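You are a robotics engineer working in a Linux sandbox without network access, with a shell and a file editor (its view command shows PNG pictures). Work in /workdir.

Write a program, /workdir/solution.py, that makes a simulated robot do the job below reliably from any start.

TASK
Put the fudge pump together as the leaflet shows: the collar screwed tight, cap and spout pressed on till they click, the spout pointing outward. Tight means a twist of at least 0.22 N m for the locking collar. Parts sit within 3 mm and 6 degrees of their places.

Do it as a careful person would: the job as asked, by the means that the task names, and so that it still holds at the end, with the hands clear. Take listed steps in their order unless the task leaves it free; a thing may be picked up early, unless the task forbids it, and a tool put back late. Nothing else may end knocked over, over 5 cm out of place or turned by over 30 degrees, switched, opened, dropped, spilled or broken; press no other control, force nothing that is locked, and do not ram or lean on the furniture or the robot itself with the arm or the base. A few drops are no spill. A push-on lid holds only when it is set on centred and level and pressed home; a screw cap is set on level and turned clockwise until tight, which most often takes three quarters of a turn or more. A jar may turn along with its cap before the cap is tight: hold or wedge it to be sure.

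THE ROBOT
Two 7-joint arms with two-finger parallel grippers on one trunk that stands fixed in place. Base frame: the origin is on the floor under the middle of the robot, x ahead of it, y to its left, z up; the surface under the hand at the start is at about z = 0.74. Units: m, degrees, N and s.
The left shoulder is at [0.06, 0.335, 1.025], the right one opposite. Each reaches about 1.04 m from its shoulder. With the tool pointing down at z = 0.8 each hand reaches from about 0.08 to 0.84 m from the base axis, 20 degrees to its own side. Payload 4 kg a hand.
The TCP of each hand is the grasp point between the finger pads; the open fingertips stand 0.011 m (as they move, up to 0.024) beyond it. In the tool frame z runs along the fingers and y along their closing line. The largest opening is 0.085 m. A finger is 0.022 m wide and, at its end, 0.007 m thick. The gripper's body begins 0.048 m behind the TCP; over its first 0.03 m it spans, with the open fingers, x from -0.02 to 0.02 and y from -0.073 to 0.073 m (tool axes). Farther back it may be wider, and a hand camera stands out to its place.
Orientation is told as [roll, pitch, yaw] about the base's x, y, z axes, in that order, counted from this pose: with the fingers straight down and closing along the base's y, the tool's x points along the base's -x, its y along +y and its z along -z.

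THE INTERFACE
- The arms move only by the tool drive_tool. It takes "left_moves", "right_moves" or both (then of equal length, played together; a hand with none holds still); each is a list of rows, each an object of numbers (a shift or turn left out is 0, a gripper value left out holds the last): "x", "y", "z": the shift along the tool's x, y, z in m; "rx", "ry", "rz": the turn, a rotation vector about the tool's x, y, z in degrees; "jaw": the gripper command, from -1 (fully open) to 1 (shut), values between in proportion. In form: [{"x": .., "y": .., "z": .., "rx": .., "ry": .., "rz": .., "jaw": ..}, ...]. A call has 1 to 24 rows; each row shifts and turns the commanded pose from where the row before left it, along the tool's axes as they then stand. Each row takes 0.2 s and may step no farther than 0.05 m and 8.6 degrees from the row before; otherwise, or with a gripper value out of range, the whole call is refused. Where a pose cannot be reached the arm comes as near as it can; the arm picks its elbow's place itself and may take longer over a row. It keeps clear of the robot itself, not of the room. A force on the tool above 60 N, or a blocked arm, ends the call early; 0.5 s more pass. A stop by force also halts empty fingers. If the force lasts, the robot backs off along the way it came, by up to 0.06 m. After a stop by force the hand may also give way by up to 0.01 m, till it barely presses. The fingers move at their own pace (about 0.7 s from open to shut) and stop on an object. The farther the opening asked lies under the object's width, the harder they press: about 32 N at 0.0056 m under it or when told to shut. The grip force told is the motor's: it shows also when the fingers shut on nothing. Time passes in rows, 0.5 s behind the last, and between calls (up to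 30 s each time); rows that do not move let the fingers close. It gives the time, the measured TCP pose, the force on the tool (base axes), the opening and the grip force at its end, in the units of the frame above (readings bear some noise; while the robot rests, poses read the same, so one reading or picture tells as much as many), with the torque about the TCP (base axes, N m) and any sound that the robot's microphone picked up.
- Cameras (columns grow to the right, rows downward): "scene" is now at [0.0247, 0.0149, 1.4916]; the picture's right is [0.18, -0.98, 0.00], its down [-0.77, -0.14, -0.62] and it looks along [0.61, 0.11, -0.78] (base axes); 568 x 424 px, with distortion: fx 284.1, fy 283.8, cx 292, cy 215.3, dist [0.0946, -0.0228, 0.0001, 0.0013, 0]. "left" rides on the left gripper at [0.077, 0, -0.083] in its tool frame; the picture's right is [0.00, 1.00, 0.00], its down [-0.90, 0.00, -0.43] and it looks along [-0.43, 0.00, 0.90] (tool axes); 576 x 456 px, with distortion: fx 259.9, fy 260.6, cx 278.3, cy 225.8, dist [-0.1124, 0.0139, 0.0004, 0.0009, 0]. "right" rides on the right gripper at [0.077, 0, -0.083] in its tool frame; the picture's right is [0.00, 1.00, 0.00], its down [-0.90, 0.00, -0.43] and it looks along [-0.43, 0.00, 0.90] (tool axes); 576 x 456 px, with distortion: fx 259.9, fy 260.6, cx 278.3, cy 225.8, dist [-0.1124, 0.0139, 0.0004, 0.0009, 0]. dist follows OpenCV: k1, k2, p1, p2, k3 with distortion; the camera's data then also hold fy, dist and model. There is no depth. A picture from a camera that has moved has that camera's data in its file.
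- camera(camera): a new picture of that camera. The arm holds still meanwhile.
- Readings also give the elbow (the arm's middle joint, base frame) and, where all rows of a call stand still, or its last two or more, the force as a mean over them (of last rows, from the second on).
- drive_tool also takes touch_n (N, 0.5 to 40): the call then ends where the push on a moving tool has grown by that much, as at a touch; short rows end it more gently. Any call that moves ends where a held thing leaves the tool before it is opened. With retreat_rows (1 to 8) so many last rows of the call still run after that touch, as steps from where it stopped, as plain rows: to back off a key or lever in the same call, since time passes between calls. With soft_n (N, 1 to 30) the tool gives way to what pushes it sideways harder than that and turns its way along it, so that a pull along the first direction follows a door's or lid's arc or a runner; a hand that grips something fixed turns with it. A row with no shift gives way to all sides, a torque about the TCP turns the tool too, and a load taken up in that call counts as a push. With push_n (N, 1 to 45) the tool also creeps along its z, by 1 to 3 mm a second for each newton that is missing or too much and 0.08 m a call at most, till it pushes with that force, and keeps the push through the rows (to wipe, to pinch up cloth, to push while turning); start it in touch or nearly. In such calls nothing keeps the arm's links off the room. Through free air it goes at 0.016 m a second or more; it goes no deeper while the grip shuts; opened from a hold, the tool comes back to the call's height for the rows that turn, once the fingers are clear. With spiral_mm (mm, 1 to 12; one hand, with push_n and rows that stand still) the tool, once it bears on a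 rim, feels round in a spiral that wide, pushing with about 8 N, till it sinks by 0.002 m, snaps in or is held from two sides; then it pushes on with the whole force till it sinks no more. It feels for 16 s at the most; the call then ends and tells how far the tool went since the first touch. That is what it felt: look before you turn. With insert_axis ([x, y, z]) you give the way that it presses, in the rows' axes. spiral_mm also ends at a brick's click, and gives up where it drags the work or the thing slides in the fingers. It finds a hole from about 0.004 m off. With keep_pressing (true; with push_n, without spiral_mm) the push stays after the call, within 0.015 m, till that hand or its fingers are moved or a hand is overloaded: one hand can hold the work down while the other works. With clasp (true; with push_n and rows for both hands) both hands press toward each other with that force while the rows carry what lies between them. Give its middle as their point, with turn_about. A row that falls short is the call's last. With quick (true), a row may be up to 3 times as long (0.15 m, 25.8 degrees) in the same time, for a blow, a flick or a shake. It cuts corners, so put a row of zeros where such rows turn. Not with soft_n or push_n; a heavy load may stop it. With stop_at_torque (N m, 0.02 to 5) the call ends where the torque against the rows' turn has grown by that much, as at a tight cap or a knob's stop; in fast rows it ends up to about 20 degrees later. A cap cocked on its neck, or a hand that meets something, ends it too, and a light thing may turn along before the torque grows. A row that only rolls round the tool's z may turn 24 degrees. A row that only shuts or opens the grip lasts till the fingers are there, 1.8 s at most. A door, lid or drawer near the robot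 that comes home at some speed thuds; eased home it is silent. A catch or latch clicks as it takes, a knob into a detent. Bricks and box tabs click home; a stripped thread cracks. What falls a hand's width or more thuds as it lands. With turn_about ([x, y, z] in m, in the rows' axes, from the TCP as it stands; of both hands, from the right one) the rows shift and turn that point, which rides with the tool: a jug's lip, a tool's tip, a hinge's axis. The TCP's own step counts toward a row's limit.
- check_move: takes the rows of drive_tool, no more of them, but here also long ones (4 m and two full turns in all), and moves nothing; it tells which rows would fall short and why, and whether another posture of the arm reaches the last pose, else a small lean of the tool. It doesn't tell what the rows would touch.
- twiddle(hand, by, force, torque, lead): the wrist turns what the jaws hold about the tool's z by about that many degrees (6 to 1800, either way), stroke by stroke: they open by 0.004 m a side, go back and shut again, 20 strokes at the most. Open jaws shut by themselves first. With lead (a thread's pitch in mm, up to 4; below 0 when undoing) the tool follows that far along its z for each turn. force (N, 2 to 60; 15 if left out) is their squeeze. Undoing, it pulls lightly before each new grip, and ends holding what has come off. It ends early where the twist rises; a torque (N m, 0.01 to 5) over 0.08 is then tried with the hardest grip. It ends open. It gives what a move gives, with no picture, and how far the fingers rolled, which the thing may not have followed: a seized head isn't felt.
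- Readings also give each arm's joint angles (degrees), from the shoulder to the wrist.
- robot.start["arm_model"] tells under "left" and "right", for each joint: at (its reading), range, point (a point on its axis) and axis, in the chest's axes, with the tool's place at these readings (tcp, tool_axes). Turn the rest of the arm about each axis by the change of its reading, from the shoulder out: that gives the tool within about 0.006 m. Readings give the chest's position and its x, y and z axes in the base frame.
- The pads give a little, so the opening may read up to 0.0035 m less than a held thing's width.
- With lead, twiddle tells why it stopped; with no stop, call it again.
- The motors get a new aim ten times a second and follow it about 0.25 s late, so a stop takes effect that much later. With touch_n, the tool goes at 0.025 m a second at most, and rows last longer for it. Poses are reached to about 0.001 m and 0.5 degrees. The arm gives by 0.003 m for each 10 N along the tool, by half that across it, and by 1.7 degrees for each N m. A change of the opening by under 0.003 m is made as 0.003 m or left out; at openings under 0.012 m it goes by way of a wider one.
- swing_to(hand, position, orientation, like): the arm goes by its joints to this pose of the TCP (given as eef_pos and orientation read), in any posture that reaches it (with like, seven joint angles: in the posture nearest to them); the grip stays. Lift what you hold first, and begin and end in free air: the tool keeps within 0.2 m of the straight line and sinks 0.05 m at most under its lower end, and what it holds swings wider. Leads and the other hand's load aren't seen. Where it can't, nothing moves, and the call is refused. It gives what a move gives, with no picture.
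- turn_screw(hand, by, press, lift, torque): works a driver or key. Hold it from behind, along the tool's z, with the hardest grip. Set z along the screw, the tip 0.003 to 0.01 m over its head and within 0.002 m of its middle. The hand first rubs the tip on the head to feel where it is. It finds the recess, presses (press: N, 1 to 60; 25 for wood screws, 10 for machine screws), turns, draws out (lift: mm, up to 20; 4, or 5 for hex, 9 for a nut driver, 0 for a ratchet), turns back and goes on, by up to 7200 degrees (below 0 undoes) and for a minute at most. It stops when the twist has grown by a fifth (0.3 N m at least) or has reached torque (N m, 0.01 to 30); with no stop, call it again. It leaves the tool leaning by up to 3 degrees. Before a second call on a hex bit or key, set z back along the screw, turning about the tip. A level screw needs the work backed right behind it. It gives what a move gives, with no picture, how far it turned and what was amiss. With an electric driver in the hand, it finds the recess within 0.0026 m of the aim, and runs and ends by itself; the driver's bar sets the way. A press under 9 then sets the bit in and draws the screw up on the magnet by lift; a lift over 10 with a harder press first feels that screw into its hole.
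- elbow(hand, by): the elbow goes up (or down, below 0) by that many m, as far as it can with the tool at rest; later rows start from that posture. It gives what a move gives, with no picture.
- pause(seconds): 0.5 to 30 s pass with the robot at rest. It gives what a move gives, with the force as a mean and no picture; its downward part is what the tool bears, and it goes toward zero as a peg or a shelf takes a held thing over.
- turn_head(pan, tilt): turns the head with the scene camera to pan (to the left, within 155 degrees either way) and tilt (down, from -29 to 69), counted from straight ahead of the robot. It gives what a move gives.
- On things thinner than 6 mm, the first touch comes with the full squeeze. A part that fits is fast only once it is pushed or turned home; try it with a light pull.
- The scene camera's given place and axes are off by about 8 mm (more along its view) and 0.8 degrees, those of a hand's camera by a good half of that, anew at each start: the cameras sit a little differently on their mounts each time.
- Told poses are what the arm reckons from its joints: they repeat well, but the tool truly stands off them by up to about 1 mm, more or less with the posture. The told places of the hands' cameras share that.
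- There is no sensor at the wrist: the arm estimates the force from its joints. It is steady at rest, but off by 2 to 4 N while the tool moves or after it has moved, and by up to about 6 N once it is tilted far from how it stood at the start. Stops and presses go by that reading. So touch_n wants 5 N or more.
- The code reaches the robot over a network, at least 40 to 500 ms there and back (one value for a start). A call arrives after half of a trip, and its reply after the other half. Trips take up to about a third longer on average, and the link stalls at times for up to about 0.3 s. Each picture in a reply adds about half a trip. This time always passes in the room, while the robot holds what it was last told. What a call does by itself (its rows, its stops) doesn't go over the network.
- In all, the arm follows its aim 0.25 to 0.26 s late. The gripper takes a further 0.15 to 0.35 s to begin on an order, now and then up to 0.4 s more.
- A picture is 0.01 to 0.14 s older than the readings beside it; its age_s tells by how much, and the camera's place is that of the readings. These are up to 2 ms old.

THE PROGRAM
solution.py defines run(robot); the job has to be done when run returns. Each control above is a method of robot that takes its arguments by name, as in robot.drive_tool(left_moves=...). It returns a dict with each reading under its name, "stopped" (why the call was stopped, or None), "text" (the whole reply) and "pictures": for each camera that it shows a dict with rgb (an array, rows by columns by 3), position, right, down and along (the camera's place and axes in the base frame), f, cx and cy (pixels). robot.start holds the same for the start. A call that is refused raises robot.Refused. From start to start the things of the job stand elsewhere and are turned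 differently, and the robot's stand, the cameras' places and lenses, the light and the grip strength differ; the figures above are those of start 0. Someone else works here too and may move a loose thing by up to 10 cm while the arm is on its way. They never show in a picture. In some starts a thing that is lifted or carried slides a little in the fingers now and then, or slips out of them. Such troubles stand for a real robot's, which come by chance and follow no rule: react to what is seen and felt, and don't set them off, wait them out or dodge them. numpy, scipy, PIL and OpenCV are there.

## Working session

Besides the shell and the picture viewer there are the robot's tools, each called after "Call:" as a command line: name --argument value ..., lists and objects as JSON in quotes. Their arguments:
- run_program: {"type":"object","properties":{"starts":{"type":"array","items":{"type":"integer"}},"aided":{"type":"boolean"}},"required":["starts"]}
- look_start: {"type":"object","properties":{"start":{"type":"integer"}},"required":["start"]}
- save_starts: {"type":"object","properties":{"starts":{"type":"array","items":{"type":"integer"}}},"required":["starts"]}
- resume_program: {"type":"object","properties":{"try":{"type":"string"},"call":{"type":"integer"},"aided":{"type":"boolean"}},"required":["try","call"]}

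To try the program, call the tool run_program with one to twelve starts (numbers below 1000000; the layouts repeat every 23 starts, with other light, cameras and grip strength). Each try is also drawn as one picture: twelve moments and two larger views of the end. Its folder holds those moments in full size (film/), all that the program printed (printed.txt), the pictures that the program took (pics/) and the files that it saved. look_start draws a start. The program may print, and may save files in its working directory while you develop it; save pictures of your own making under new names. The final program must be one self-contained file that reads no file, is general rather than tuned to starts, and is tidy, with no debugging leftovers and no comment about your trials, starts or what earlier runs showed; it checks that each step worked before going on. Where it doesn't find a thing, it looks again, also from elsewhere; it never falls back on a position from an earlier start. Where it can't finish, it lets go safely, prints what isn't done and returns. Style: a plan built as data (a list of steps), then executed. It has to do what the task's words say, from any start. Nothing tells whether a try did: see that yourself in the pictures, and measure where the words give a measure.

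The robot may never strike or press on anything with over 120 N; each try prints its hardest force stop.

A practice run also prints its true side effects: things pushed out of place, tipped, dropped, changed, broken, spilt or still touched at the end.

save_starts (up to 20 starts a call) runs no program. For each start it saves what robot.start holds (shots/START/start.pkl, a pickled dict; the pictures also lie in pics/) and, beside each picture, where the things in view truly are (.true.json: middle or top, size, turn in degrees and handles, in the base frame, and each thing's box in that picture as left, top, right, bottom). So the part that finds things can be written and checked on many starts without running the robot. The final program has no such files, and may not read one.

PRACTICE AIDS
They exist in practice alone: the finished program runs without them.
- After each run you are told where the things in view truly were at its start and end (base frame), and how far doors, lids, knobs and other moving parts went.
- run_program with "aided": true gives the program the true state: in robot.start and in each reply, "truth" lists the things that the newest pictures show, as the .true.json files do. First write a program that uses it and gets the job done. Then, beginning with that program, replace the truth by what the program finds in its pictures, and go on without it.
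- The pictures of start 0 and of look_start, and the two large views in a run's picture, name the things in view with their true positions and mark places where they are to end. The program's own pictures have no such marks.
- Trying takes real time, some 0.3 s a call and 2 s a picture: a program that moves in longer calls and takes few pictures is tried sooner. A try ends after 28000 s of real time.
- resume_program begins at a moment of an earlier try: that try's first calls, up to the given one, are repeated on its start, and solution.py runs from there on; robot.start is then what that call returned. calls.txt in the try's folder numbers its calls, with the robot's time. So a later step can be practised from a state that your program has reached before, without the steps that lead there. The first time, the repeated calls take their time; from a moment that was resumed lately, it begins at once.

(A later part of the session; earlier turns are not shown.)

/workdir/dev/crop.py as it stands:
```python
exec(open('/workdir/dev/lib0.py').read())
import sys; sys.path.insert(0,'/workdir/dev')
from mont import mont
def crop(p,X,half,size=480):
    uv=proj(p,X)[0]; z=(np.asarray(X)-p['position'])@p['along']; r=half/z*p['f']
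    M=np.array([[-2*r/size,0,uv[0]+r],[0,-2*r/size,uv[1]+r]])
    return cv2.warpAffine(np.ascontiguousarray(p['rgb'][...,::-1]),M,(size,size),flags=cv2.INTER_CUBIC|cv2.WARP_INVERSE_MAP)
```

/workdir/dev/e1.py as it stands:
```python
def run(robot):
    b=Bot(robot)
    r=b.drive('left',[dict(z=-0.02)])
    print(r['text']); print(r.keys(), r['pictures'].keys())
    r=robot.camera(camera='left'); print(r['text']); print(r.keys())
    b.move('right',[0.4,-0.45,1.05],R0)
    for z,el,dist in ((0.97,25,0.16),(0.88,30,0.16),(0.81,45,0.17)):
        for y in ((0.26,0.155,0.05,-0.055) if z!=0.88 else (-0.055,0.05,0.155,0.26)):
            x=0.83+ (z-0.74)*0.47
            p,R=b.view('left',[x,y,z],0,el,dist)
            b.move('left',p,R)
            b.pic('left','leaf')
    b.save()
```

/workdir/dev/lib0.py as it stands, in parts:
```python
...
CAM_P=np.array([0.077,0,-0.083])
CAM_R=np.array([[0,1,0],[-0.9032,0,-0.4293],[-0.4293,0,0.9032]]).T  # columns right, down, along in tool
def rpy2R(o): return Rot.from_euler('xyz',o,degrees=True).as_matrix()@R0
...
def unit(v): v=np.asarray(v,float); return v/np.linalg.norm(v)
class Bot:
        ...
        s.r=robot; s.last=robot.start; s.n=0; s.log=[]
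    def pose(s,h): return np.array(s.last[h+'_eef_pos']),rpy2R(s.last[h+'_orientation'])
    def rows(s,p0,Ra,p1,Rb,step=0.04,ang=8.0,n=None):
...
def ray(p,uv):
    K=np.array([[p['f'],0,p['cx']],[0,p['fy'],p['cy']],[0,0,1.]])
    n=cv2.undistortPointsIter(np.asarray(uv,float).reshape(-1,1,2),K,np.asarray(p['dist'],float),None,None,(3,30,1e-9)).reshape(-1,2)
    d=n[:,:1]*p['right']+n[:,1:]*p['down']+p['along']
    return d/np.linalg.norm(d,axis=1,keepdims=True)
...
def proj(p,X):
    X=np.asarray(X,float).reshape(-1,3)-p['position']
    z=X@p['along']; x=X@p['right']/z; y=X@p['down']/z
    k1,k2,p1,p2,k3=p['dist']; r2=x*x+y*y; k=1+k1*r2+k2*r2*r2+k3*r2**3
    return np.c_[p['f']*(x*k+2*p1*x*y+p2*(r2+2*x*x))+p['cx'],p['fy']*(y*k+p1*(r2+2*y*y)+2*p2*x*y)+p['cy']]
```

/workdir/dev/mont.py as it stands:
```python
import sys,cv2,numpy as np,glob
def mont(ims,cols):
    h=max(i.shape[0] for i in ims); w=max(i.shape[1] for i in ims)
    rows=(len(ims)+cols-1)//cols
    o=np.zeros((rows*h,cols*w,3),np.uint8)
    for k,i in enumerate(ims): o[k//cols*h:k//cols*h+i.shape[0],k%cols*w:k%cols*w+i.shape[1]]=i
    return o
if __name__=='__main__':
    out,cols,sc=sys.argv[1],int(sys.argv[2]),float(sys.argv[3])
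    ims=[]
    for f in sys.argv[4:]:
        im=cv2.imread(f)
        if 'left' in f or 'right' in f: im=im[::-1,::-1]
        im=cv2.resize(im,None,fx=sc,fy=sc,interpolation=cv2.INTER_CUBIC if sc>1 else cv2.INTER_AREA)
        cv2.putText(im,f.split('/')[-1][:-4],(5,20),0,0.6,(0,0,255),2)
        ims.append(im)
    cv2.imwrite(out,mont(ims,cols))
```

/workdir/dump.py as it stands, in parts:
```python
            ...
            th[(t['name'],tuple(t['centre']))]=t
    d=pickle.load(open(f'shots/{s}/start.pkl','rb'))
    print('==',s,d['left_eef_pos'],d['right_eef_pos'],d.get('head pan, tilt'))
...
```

View /workdir/pics/a.png

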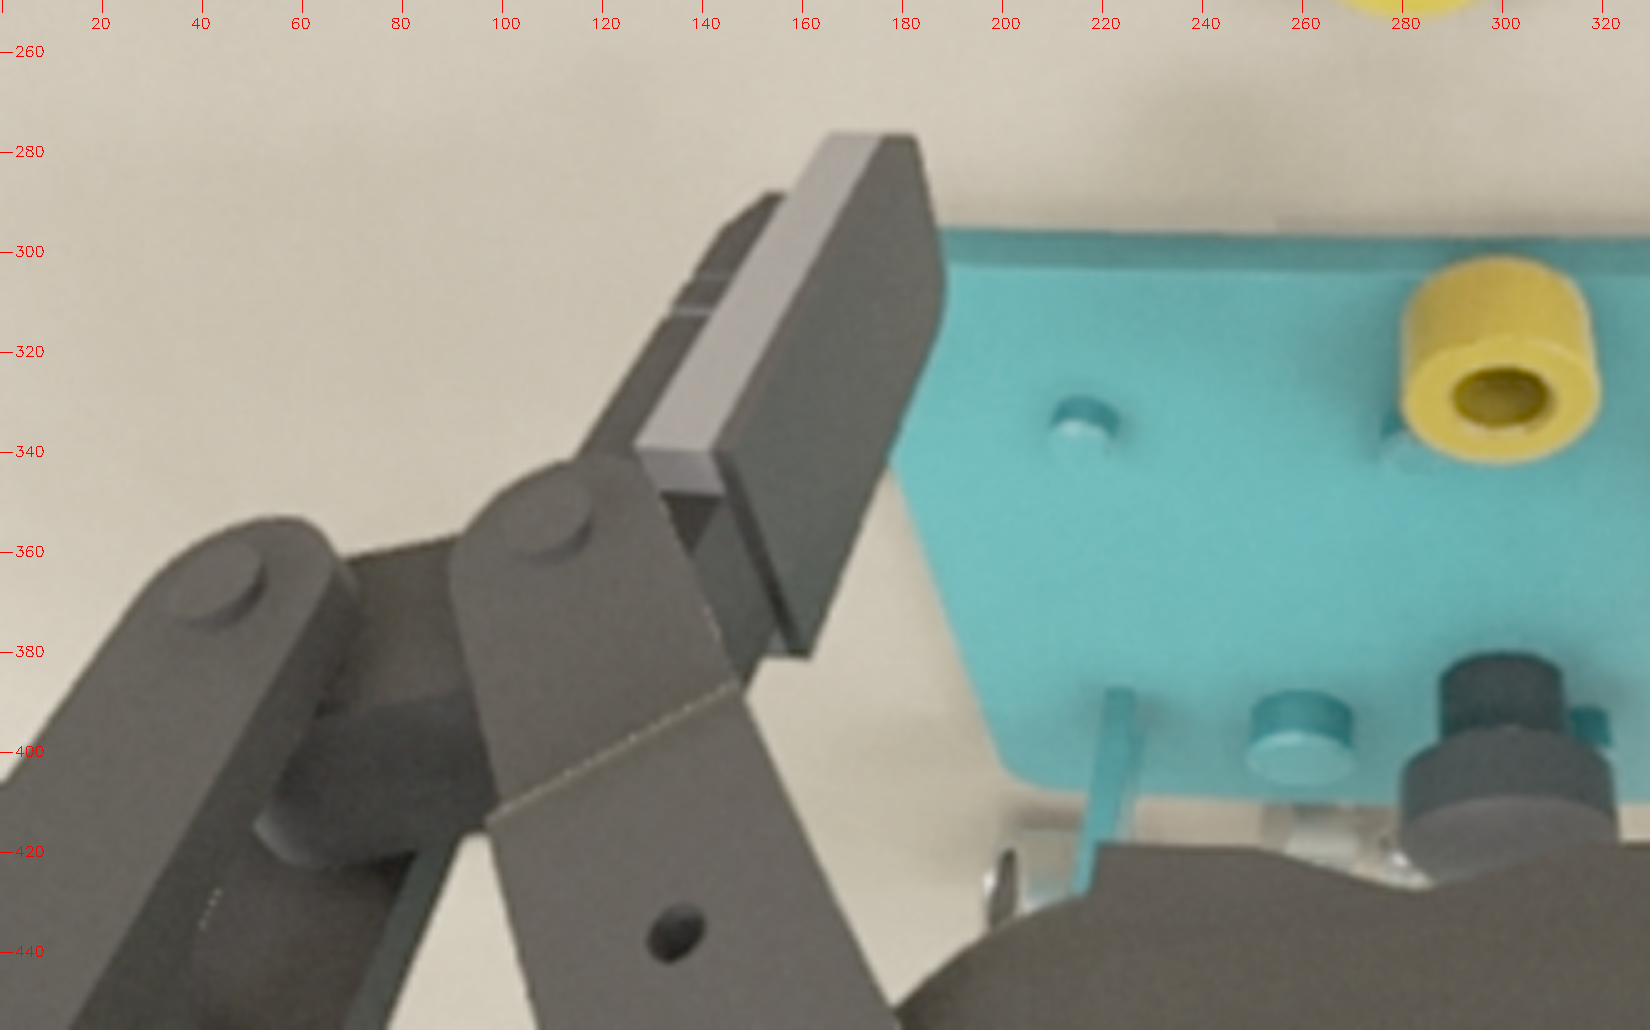

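```bash
cd /workdir; cat > dev/gripcal.py <<'E'
exec(open('/workdir/dev/crop.py').read())
from scipy.optimize import least_squares
from scipy.ndimage import map_coordinates, gaussian_filter
np.set_printoptions(precision=2,suppress=True,linewidth=200)
pics=[pickle.load(open(f'shots/{s}/start.pkl','rb'))['pictures'][h] for s in range(23) for h in ('left','right')]
def cam(p,m):
    Rc=Rot.from_rotvec(m[3:]).as_matrix()@CAM_R
    return dict(p,position=CAM_P+m[:3],right=Rc[:,0],down=Rc[:,1],along=Rc[:,2])
ref=pics[1]
P=np.array([[.011,-.0426,.011],[-.011,-.0426,-.0265],[.011,-.0426,-.0265]]);U=np.array([[183,276.5],[161.5,381],[146,340]])
m0=least_squares(lambda t:(proj(cam(ref,np.r_[t,0,0,0]),P)-U).ravel(),np.zeros(3)).x; print(m0*1000)
c=cam(ref,np.r_[m0,0,0,0])
def bp(uv,ax,val):
    d=ray(c,[uv])[0]; return c['position']+d*(val-c['position'][ax])/d[ax]
# segments: dark side is to the right when walking a->b in image (checked by sign below)
S=[((183.6,280),(187.6,301),1,-.0426),((185.5,319),(163,377),1,-.0426),((178,276.5),(182,276.7),0,.011),
   ((151,393),(176,446),0,.0195),((99,421),(106.5,452),0,.0195),((4,402),(26,373),0,.0135),((222,418.5),(250,419),2,-.06),((257,420.5),(279,426),2,-.06),
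   ((117,337),(132,314),0,.007),((71,361),(88,357.6),0,.008),((77.5,454),(91,420),0,-.0135),((154,381),(160,381.2),0,-.011)]
seg=np.array([[bp(a,ax,v),bp(b,ax,v)] for a,b,ax,v in S])
MIR=np.array([1,-1,1])
G=[gaussian_filter(p['rgb'].astype(float).mean(2),0.7) for p in pics]
def pts(seg,n=10):
    s2=np.concatenate([seg,(seg*MIR)[:,::-1]]); t=np.linspace(0,1,n)[None,:,None]
    X=s2[:,:1]*(1-t)+s2[:,1:]*t; D=np.repeat((s2[:,1]-s2[:,0])[:,None],n,1); D/=np.linalg.norm(D,axis=2,keepdims=True)
    return X.reshape(-1,3),D.reshape(-1,3),np.repeat(np.arange(len(s2)),n)
def uvn(c,X,D):
    u=proj(c,X); t=proj(c,X+D*1e-4)-u; t/=np.linalg.norm(t,axis=1,keepdims=True); return u,np.c_[t[:,1],-t[:,0]]
def samp(g,u): return map_coordinates(g,[u[...,1],u[...,0]],order=1,mode='nearest')
X,D,I=pts(seg); u,n=uvn(c,X,D); sg=np.sign((samp(G[1],u+2*n)-samp(G[1],u-2*n)).reshape(-1,10).mean(1))[:len(seg)]
for k in range(len(seg)):
    if sg[k]<0: seg[k]=seg[k,::-1].copy()
X,D,I=pts(seg)
M=np.zeros((len(pics),6))
for i,p in enumerate(pics):
    gb=gaussian_filter(np.log(G[i]+10),2.0); best=(-9,)
    def sc(m,g,w):
        u,n=uvn(cam(p,m),X,D); return np.mean(np.tanh(samp(g,u+w*n)-samp(g,u-w*n)))
    for a in np.arange(-.009,.0091,.001):
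      for b_ in np.arange(-.009,.0091,.001):
        for d in np.arange(-.012,.0121,.003):
            m=np.r_[CAM_R@[a,b_,d],0,0,0]; s=sc(m,gb,4)
            if s>best[0]: best=(s,m)
    M[i]=best[1]
for it,rng in enumerate((8,6,4,3,2.5,2.5)):
    X,D,I=pts(seg); obs=[]
    for i,p in enumerate(pics):
        u,n=uvn(cam(p,M[i]),X,D); t=np.arange(-rng,rng+.01,.25)
        pr=samp(G[i],u[:,None]+n[:,None]*(t+.75)[None,:,None])-samp(G[i],u[:,None]+n[:,None]*(t-.75)[None,:,None])
        k=pr.argmax(1); ok=(k>0)&(k<len(t)-1)&(pr.max(1)>12)&(u[:,0]>3)&(u[:,0]<572)&(u[:,1]<452)
        w=np.maximum(pr-.6*pr.max(1,keepdims=True),0)*(np.abs(t[None]-t[k][:,None])<1.6); o=(w*t).sum(1)/(w.sum(1)+1e-9)
        obs.append((ray(dict(p,position=0,right=np.eye(3)[0],down=np.eye(3)[1],along=np.eye(3)[2]),u+n*o[:,None])[ok],I[ok]))
    seg0=seg.copy()
    def res(x,full=False):
        sgm=x[:seg.size].reshape(seg.shape); Ms=x[seg.size:].reshape(-1,6); s2=np.concatenate([sgm,(sgm*MIR)[:,::-1]]); out=[]
        for (d,ii),m in zip(obs,Ms):
            Rc=Rot.from_rotvec(m[3:]).as_matrix()@CAM_R; o=CAM_P+m[:3]
            N=np.cross(s2[:,0]-o,s2[:,1]-o); N/=np.linalg.norm(N,axis=1,keepdims=True)
            r=((d@Rc.T)*N[ii]).sum(1)*260
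            out.append(r if full else r/np.sqrt(1+np.abs(r)/.3))
        if full: return out
        dd=seg0[:,1]-seg0[:,0]; dd/=np.linalg.norm(dd,axis=1,keepdims=True)
        out.append((((sgm-seg0)*dd[:,None]).sum(2)*1e3).ravel()); out.append(((sgm-seg0)*30).ravel())
        out.append((Ms/np.r_[[.003]*3,[.006]*3]*.5).ravel())
        out.append(np.r_[sgm[0,:,1]+.0426,sgm[1,:,1]+.0426,sgm[1,:,0]+.011,sgm[0,:,2]-.011]*3e4)
        return np.concatenate(out)
    r=least_squares(res,np.r_[seg.ravel(),M.ravel()],x_scale=1e-3,max_nfev=8)
    seg=r.x[:seg.size].reshape(seg.shape); M=r.x[seg.size:].reshape(-1,6); rr=res(r.x,True)
    al=np.concatenate(rr); ii=np.concatenate([o[1] for o in obs])
    print(it,np.median(np.abs(al)),[round(float(np.median(np.abs(al[ii%len(seg)==k]))),2) for k in range(len(seg))])
print(seg.reshape(-1,6)*1000); MM=M*np.r_[[1000]*3,[57.3]*3]; print(MM.mean(0),MM.std(0)); print(MM[:6]); print([round(float(np.median(np.abs(x))),2) for x in rr])
pickle.dump((seg,M),open('dev/grip.pkl','wb'))
E
time python3 dev/gripcal.py
```

```text
[ 4.65  1.79 -1.74]
0 0.13887609174388693 [0.11, 0.09, 0.22, 0.6, 0.12, 0.09, 0.43, 0.69, 0.09, 0.08, 0.09, 0.12]
1 0.1049135752544901 [0.11, 0.09, 0.14, 0.59, 0.09, 0.08, 0.07, 0.11, 0.08, 0.1, 0.09, 0.17]
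2 0.1074978339452004 [0.11, 0.09, 0.22, 0.58, 0.09, 0.08, 0.08, 0.13, 0.08, 0.09, 0.1, 0.17]
3 0.10449961104956801 [0.11, 0.09, 0.23, 0.55, 0.09, 0.08, 0.08, 0.14, 0.08, 0.09, 0.1, 0.14]
4 0.10297220846261723 [0.11, 0.09, 0.22, 0.47, 0.09, 0.08, 0.07, 0.14, 0.08, 0.09, 0.1, 0.14]
5 0.10185017627991788 [0.11, 0.09, 0.22, 0.36, 0.08, 0.08, 0.07, 0.13, 0.08, 0.09, 0.1, 0.14]
[[  7.55 -42.61  11.    -4.62 -42.59  11.  ]
 [-11.   -42.6    5.07 -11.   -42.6  -25.08]
 [ 10.22 -48.34   8.68   9.33 -41.18   9.29]
 [ 16.14 -28.92 -49.51   8.42 -19.16 -60.31]
 [ 17.05 -33.33 -62.65  17.21 -38.44 -56.61]
 [ 12.23 -71.76 -53.26  12.03 -73.14 -44.09]
 [ 10.46  -8.09 -48.62  10.68  -2.73 -50.14]
 [ 10.67 -11.68 -48.75  10.49  -6.74 -48.8 ]
 [  7.03 -55.83 -22.15   6.83 -55.92 -10.23]
 [  7.4  -67.82 -34.06   7.52 -62.28 -32.3 ]
 [-11.42 -61.35 -42.16 -12.02 -60.26 -53.3 ]
 [-10.92 -43.81 -26.23  -8.72 -46.09 -27.94]]
[-0.45  0.18 -0.81 -0.13 -0.04 -0.03] [3.53 2.87 4.74 0.23 0.3  0.25]
[[-6.59 -0.35  5.22 -0.05  0.41  0.08]
 [-1.25 -1.1   1.6  -0.32  0.38  0.1 ]
 [ 0.57 -2.84 -8.75 -0.13 -0.18  0.23]
 [-5.38  2.32 -2.67  0.05  0.22 -0.1 ]
 [ 3.56  1.35  4.43  0.26  0.19 -0.04]
 [-9.47  0.07 12.59  0.06  0.22  0.24]]
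[0.1, 0.09, 0.07, 0.08, 0.09, 0.12, 0.14, 0.1, 0.1, 0.1, 0.07, 0.1, 0.1, 0.1, 0.11, 0.13, 0.09, 0.09, 0.12, 0.11, 0.08, 0.11, 0.09, 0.13, 0.12, 0.1, 0.11, 0.12, 0.08, 0.14, 0.12, 0.14, 0.11, 0.09, 0.09, 0.09, 0.11, 0.11, 0.1, 0.09, 0.09, 0.09, 0.09, 0.1, 0.11, 0.1]
real	0m53.940s
user	1m7.690s
sys	0m0.572s
```

```bash
cd /workdir; sed -i 's/((151,393),(176,446),0,.0195),//; s/,((154,381),(160,381.2),0,-.011)//' dev/gripcal.py; python3 dev/gripcal.py | tail -22 | head -18
cat > dev/meas.py <<'E'
exec(open('/workdir/dev/crop.py').read())
from scipy.optimize import least_squares
from scipy.ndimage import map_coordinates, gaussian_filter
np.set_printoptions(precision=2,suppress=True,linewidth=200)
seg,MM=pickle.load(open('dev/grip.pkl','rb'))
def fixcam(entry,m,mode='tool'):
    n,c,p,t,r=entry
    if mode=='tool': R=rpy2R(r[c+'_orientation']); o=np.array(r[c+'_eef_pos'])
    else:
        R=np.c_[p['right'],p['down'],p['along']]@CAM_R.T; o=p['position']-R@CAM_P
    Rc=R@Rot.from_rotvec(m[3:]).as_matrix()@CAM_R
    q=dict(p,position=o+R@(CAM_P+m[:3]),right=Rc[:,0],down=Rc[:,1],along=Rc[:,2])
    g=np.log(p['rgb'].astype(float)+12); q['g']=[gaussian_filter(g[...,k],.6) for k in range(3)]
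    return q
def perp(a):
    a=unit(a); u=unit(np.cross(a,[0,0,1] if abs(a[2])<.9 else [1,0,0])); return u,np.cross(a,u)
def hidden(X,C,sol):
    h=np.zeros(len(X),bool)
    for a,b,r in sol:
        a=np.array(a,float);b=np.array(b,float);L=np.linalg.norm(b-a);ax=(b-a)/L
        o=X-a;d=C-X;oz=o@ax;dz=d@ax+1e-12;op=o-oz[:,None]*ax;dp=d-dz[:,None]*ax
        A=(dp*dp).sum(1)+1e-12;B=(op*dp).sum(1);Cc=(op*op).sum(1)-(r-.0004)**2;D=B*B-A*Cc;s=np.sqrt(np.maximum(D,0))
        t0,t1=(.0004-oz)/dz,(L-.0004-oz)/dz
        h|=(D>0)&(np.maximum(np.maximum((-B-s)/A,np.minimum(t0,t1)),0)<np.minimum((-B+s)/A,np.maximum(t0,t1)))
    return h
def edges(m,C):
    X=[];D=[];I=[];k=0
    for c,n,r in m.get('rims',[]):
        u,v=perp(n);t=np.linspace(0,2*np.pi,48,endpoint=False)[:,None]
        X.append(np.array(c)+r*(np.cos(t)*u+np.sin(t)*v));D.append(-np.sin(t)*u+np.cos(t)*v);I+=[k]*48;k+=1
    for a,b,r in m.get('sides',[]):
        a=np.array(a,float);b=np.array(b,float);ax=unit(b-a);e=C-a;e-=ax*(e@ax);d=np.linalg.norm(e);e/=d;s=np.cross(ax,e);t=np.linspace(.1,.9,10)[:,None]
        for sg in(1,-1): X.append(a+(b-a)*t+r*(e*r/d+sg*s*np.sqrt(1-(r/d)**2)));D.append(np.tile(ax,(10,1)));I+=[k]*10
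        k+=1
    X=np.concatenate(X);return X,np.concatenate(D),np.array(I),~hidden(X,C,m.get('solids',[]))
def uvn(c,X,D):
    u=proj(c,X); t=proj(c,X+D*1e-4)-u; t/=np.linalg.norm(t,axis=1,keepdims=True)+1e-12; return u,np.c_[t[:,1],-t[:,0]]
def samp(g,u): return map_coordinates(g,[u[...,1],u[...,0]],order=1,mode='nearest')
def fit(f,x,views,rngs=(5,4,3,2,2,1.5),prior=.05,names=None):
    x=np.array(x,float);x00=x.copy()
    for rng in rngs:
        obs=[]
        for v in views:
            X,D,I,vis=edges(f(x),v['position']);u,n=uvn(v,X,D);t=np.arange(-rng-1,rng+1.01,.25)
            pr=np.sqrt(sum((samp(g,u[:,None]+n[:,None]*(t+.6)[None,:,None])-samp(g,u[:,None]+n[:,None]*(t-.6)[None,:,None]))**2 for g in v['g'])/3)
            pk=(pr[:,1:-1]>pr[:,2:])&(pr[:,1:-1]>=pr[:,:-2]); sc=np.where(pk,np.sqrt(pr[:,1:-1])*np.exp(-.5*(t[1:-1]/rng)**2),0);k=sc.argmax(1)
            ok=vis&(sc.max(1)>.18);obs.append((ok,u+n*t[1:-1][k][:,None],n,I))
        def res(y,full=False):
            m=f(y);out=[]
            for v,(ok,u,n,I) in zip(views,obs):
                r=((proj(v,edges(m,v['position'])[0])-u)*n).sum(1)[ok];out.append(r if full else r/np.sqrt(1+(r/.7)**2)**.75)
            return out if full else np.r_[np.concatenate(out),(y-x00)*prior]
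        x=least_squares(res,x,max_nfev=6,diff_step=None).x
    r=res(x,True);al=np.concatenate(r);I=np.concatenate([o[3][o[0]] for o in obs])
    print('res',[round(float(np.median(np.abs(q))),2) for q in r],'by edge',[(int((I==k).sum()),round(float(np.median(np.abs(al[I==k]))),2)) for k in np.unique(I)])
    print({n:round(float(a),2) for n,a in zip(names.split(),x)} if names else x)
    return x
def show(m,views,X0,half,size=500):
    ims=[]
    for v in views:
        im=crop(v,X0,half,size);uv=proj(v,X0)[0]; r=half/((np.asarray(X0)-v['position'])@v['along'])*v['f']
        X,D,I,vis=edges(m,v['position'])
        for q in ((uv+r-proj(v,X[vis]))*size/(2*r)): cv2.circle(im,(int(q[0]*8),int(q[1]*8)),10,(0,0,255),-1,cv2.LINE_AA,3)
        ims.append(im)
    return ims
L=pickle.load(open('runs/004_start0/log.pkl','rb'))
def V(ids,mode='tool'): return [fixcam(L[i],MM[0 if L[i][1]=='left' else 1],mode) for i in ids]
Z=np.array([0,0,1.])
def lathe(o,ax,cyl,rims=(),m=None):
    m=m or dict(rims=[],sides=[],solids=[]);o=np.array(o)/1000
    for z0,z1,r in cyl:
        a,b=o+ax*z0/1000,o+ax*z1/1000;m['solids'].append((a,b,r/1000));m['sides'].append((a,b,r/1000));m['rims']+=[(a,ax,r/1000),(b,ax,r/1000)]
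    for z,r in rims: m['rims'].append((o+ax*z/1000,ax,r/1000))
    return m
E
cat > dev/m1.py <<'E'
exec(open('/workdir/dev/meas.py').read())
def body(x):
    px,py,z0,ob,ot,hb,zf0,zf1,rf,rb,rn,ri,zt,rt,rti,ztt=x
    m=lathe([px,py,z0],Z,[(0,hb,58)])
    lathe([px,py+ob,z0],Z,[(hb,zf0,rb),(zf0,zf1,rf),(zf1,zt,rn)],[(zt,ri)],m)
    return lathe([px,py-ot,z0],Z,[(hb,ztt,rt)],[(ztt,rti)],m)
for mode in ('cam','tool'):
    vs=V([0,1,2,4,5,6],mode)
    x=fit(body,[650,88,740,12,36,8,96,100,27,21,22,18,116,10,7.5,112],vs,names='px py z0 ob ot hb zf0 zf1 rf rb rn ri zt rt rti ztt')
cv2.imwrite('pics/a.png',mont(show(body(x),vs,[.65,.088,.81],.075,600),3))
E
python3 dev/m1.py
```

```text
2 0.09286155875182701 [0.1, 0.1, 0.28, 0.07, 0.07, 0.06, 0.21, 0.07, 0.1, 0.09]
3 0.09164896466131611 [0.1, 0.1, 0.24, 0.07, 0.08, 0.06, 0.18, 0.07, 0.1, 0.09]
4 0.08797396009405271 [0.1, 0.1, 0.17, 0.07, 0.08, 0.06, 0.16, 0.07, 0.1, 0.08]
5 0.08672219650374235 [0.1, 0.1, 0.15, 0.07, 0.08, 0.06, 0.17, 0.07, 0.1, 0.09]
[[  7.55 -42.61  11.    -4.62 -42.59  11.  ]
 [-11.   -42.6    5.07 -11.   -42.6  -25.08]
 [ 11.58 -42.64  10.46   0.35 -42.47  10.9 ]
 [ 17.32 -33.28 -62.64  17.35 -38.42 -56.61]
 [ 12.36 -71.61 -53.29  12.14 -73.03 -44.11]
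 [ 10.51  -7.97 -48.69  10.71  -2.62 -50.2 ]
 [  2.94 -21.81 -45.17  10.61 -14.58 -48.77]
 [  7.08 -55.78 -22.16   6.87 -55.89 -10.24]
 [  7.54 -67.7  -34.19   7.46 -62.29 -32.24]
 [-11.23 -61.23 -42.13 -11.84 -60.15 -53.25]]
[-0.31  0.08 -0.88 -0.18 -0.04 -0.02] [3.26 2.88 4.6  0.29 0.27 0.31]
[[-6.55 -0.35  5.27 -0.06  0.35  0.08]
 [-1.22 -1.29  1.65 -0.38  0.33  0.04]
 [ 0.56 -2.78 -8.75 -0.12 -0.18  0.25]
res [0.49, 0.49, 0.26, 0.26, 0.49, 0.26] by edge [(182, 0.26), (182, 0.26), (196, 0.26), (197, 0.26), (272, 0.49), (288, 0.49), (288, 0.26), (288, 0.26), (110, 0.49), (54, 0.26), (110, 0.25), (102, 0.38), (60, 0.74)]
{'px': 649.6, 'py': 88.73, 'z0': 747.32, 'ob': 12.03, 'ot': 33.67, 'hb': 0.01, 'zf0': 92.69, 'zf1': 92.69, 'rf': 27.36, 'rb': 21.69, 'rn': 22.2, 'ri': 17.19, 'zt': 107.02, 'rt': 7.3, 'rti': 7.27, 'ztt': 105.63}
res [0.49, 0.25, 0.28, 0.25, 0.48, 0.48] by edge [(89, 0.27), (181, 0.26), (104, 0.46), (133, 0.51), (200, 0.27), (100, 0.48), (266, 0.49), (288, 0.27), (72, 0.61), (288, 0.26), (288, 0.26), (108, 0.26), (45, 0.27), (110, 0.27), (105, 0.27), (60, 0.51)]
{'px': 650.71, 'py': 87.59, 'z0': 740.89, 'ob': 12.0, 'ot': 34.02, 'hb': 7.29, 'zf0': 95.05, 'zf1': 99.6, 'rf': 27.42, 'rb': 21.7, 'rn': 22.19, 'ri': 17.23, 'zt': 113.89, 'rt': 7.37, 'rti': 7.35, 'ztt': 112.29}
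```

View /workdir/pics/a.png

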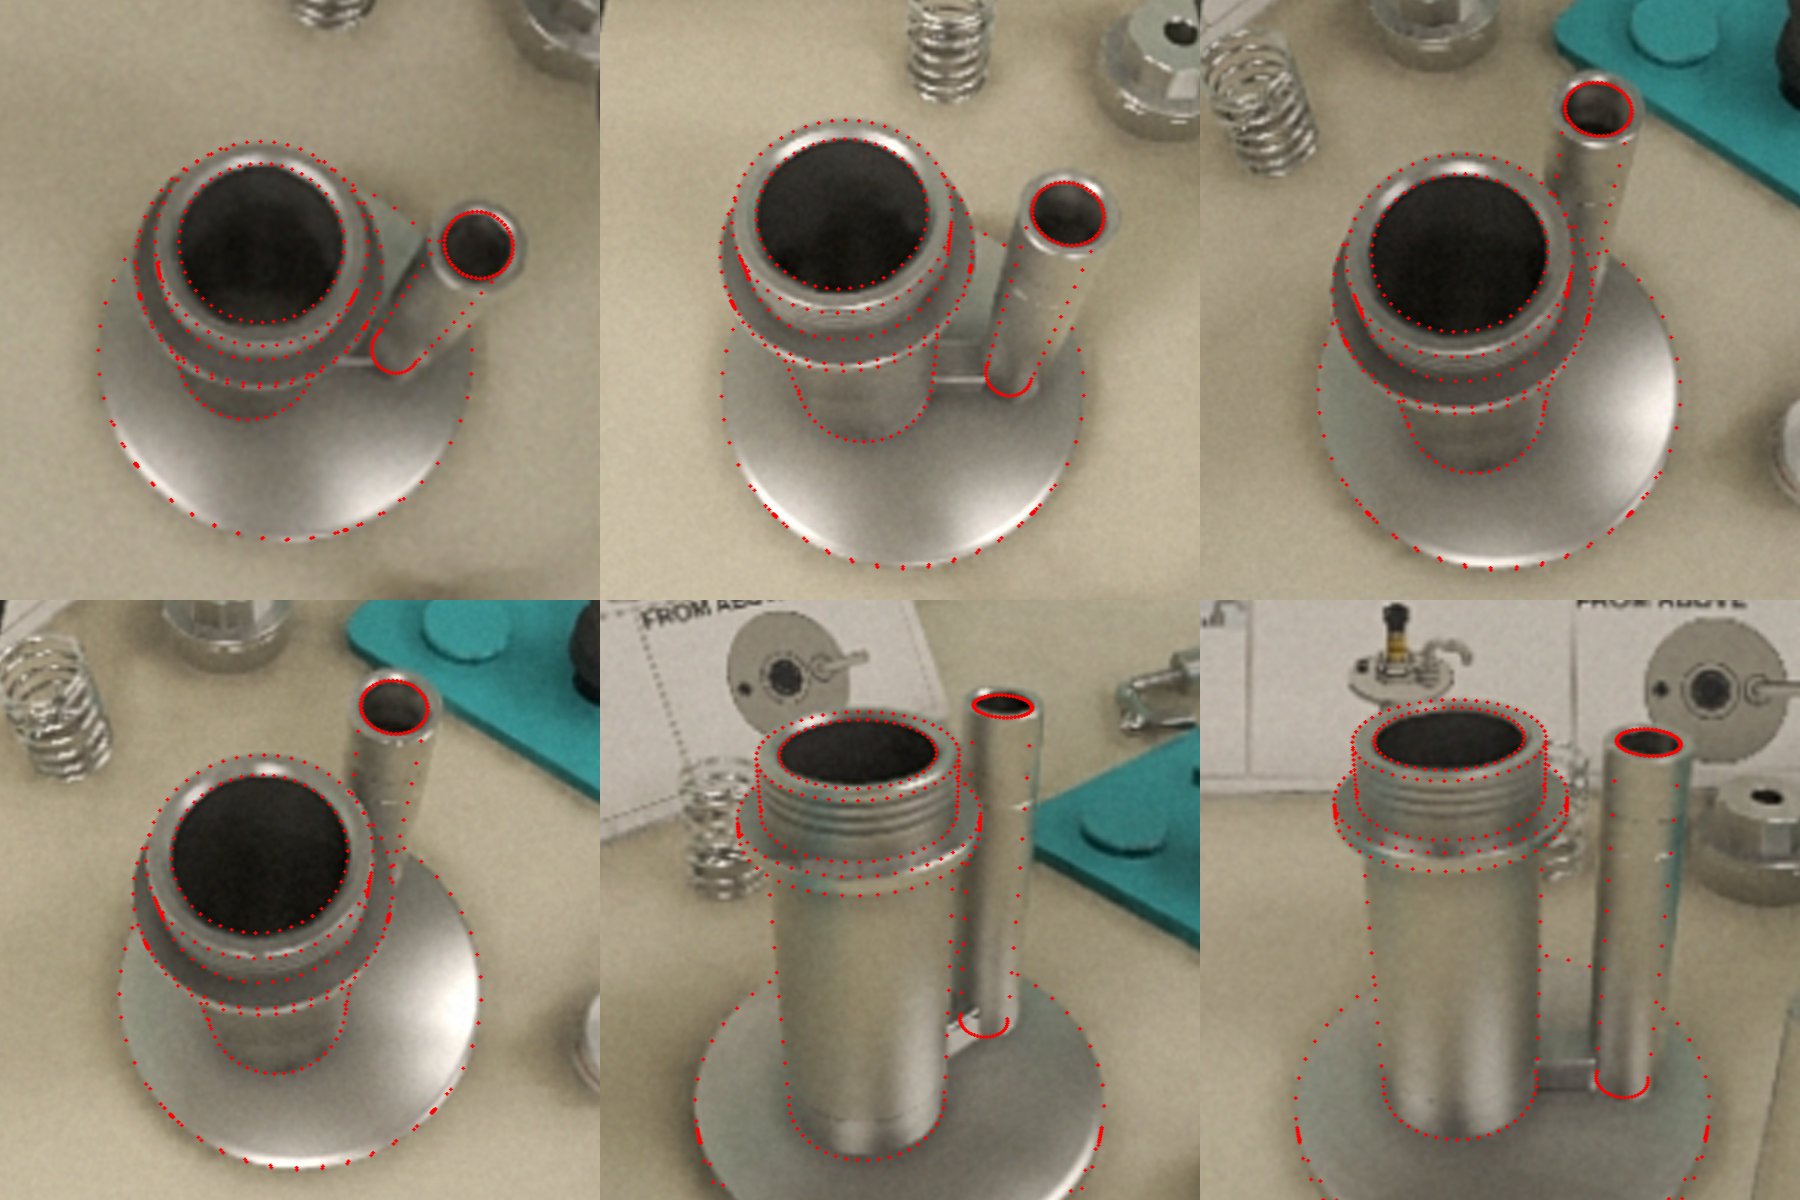

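```bash
cd /workdir; cat > dev/m2.py <<'E'
exec(open('/workdir/dev/meas.py').read())
ims=[]
def axis(a,b): return Rot.from_rotvec([a,b,0],degrees=True)
def plunger(x):
    px,py,hp,rp,rr,zt,zr=x
    return lathe([px,py,740],Z,[(0,hp,rp),(hp,zt,rr)],[(zr,rp)])
vs=V([7,8,9]);x=fit(plunger,[555,42,14,17,6,118,6],vs,names='px py hp rp rr zt zr');ims+=show(plunger(x),vs[:2],[.555,.042,.8],.07)
def cover(x):
    px,py,pz,a,b,yaw,ro,ob,rb,ot,rt,ok,rk,hk=x
    R=(axis(a,b)*Rot.from_euler('z',yaw,degrees=True)).as_matrix();o=np.array([px,py,pz]);e,n=R[:,0],R[:,2]
    m=lathe(o,n,[(-2,0,ro)]);lathe(o+e*ob,n,[],[(0,rb)],m);lathe(o+e*ot,n,[],[(0,rt)],m)
    return lathe(o+e*ok,n,[(0,hk,rk)],[],m)
vs=V([10,11,12,13,15,16]);x=fit(cover,[551,448,753,-5,-7,18,70,-8,23,38,11.5,-55,7,16],vs,rngs=(12,10,8,6,4,3,2,2,1.5),names='px py pz a b yaw ro ob rb ot rt ok rk hk');ims+=show(cover(x),[vs[0],vs[4]],[.551,.448,.76],.08)
def collar(x):
    px,py,h1,r1,r2,h2,ri=x
    return lathe([px,py,740],Z,[(0,h1,r1),(h1,h2,r2)],[(h2,ri)])
vs=V([29,30,31])+V([1,2,5,6]);x=fit(collar,[771,-16,17,27,19,34,6.5],vs[:3],names='px py h1 r1 r2 h2 ri');ims+=show(collar(x),[vs[1],vs[6]],[.771,-.016,.757],.04)
def cap(x):
    px,py,h1,r1,r2,h2=x
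    return lathe([px,py,748],Z,[(0,h1,r1),(h1,h2,r2)])
vs=V([32,33,35,36]);x=fit(cap,[678,-154,17,11,19,29],vs,names='px py h1 r1 r2 h2');ims+=show(cap(x),[vs[0],vs[3]],[.678,-.154,.764],.03)
def ring(x):
    px,py,h1,r1,ri=x
    return lathe([px,py,740],Z,[(0,h1,r1)],[(h1,ri)])
vs=V([34,35,36]);x=fit(ring,[509,-173,14,13,6.5],vs,names='px py h1 r1 ri')
ims+=show(ring(x),[vs[2]],[.509,-.173,.747],.025)
vs=V([1,8]); m=lathe([778,70,740],Z,[(0,50,17)]); ims+=show(m,vs[:1]+V([19,20]),[.778,.07,.765],.04)
cv2.imwrite('pics/a.png',mont(ims,4))
# spout: rectified views on its plane
vs=V([25,27,21,26]);ims=[]
for v in vs:
    g=np.mgrid[0:600,0:600]*.0002;X=np.stack([.761+.06-g[0],-.219+.06-g[1],g[0]*0+.750],-1)
    u=proj(v,X).reshape(600,600,2).astype(np.float32);im=cv2.remap(np.ascontiguousarray(v['rgb'][...,::-1]),u[...,0],u[...,1],cv2.INTER_CUBIC)
    for k in range(0,600,50): cv2.line(im,(k,0),(k,8),(0,0,255));cv2.line(im,(0,k),(8,k),(0,0,255))
    ims.append(im)
cv2.imwrite('pics/b.png',mont(ims[:3],3))
E
python3 dev/m2.py
```

```text
res [0.46, 0.27, 0.29] by edge [(51, 0.75), (113, 0.29), (85, 0.27), (120, 0.49), (67, 0.21), (59, 0.29), (46, 0.27)]
{'px': 555.2, 'py': 41.71, 'hp': 17.95, 'rp': 16.9, 'rr': 5.83, 'zt': 117.11, 'zr': 7.8}
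res [0.47, 0.25, 0.26, 0.26, 0.25, 0.26] by edge [(89, 0.26), (273, 0.27), (288, 0.26), (288, 0.27), (162, 0.25), (278, 0.25), (53, 0.5), (120, 0.25)]
{'px': 552.2, 'py': 447.57, 'pz': 754.74, 'a': -2.78, 'b': -8.11, 'yaw': 17.42, 'ro': 69.87, 'ob': -6.57, 'rb': 22.46, 'ot': 39.55, 'rt': 10.94, 'ok': -54.4, 'rk': 7.32, 'hk': 12.5}<string>:33: RuntimeWarning: invalid value encountered in sqrt
Traceback (most recent call last):
  File "/workdir/dev/m2.py", line 13, in <module>
    vs=V([10,11,12,13,15,16]);x=fit(cover,[551,448,753,-5,-7,18,70,-8,23,38,11.5,-55,7,16],vs,rngs=(12,10,8,6,4,3,2,2,1.5),names='px py pz a b yaw ro ob rb ot rt ok rk hk');ims+=show(cover(x),[vs[0],vs[4]],[.551,.448,.76],.08)
                                                                                                                                                                                  ~~~~^^^^^^^^^^^^^^^^^^^^^^^^^^^^^^^^^^^^^^^^^^^^
  File "<string>", line 63, in show
ValueError: cannot convert float NaN to integer
```

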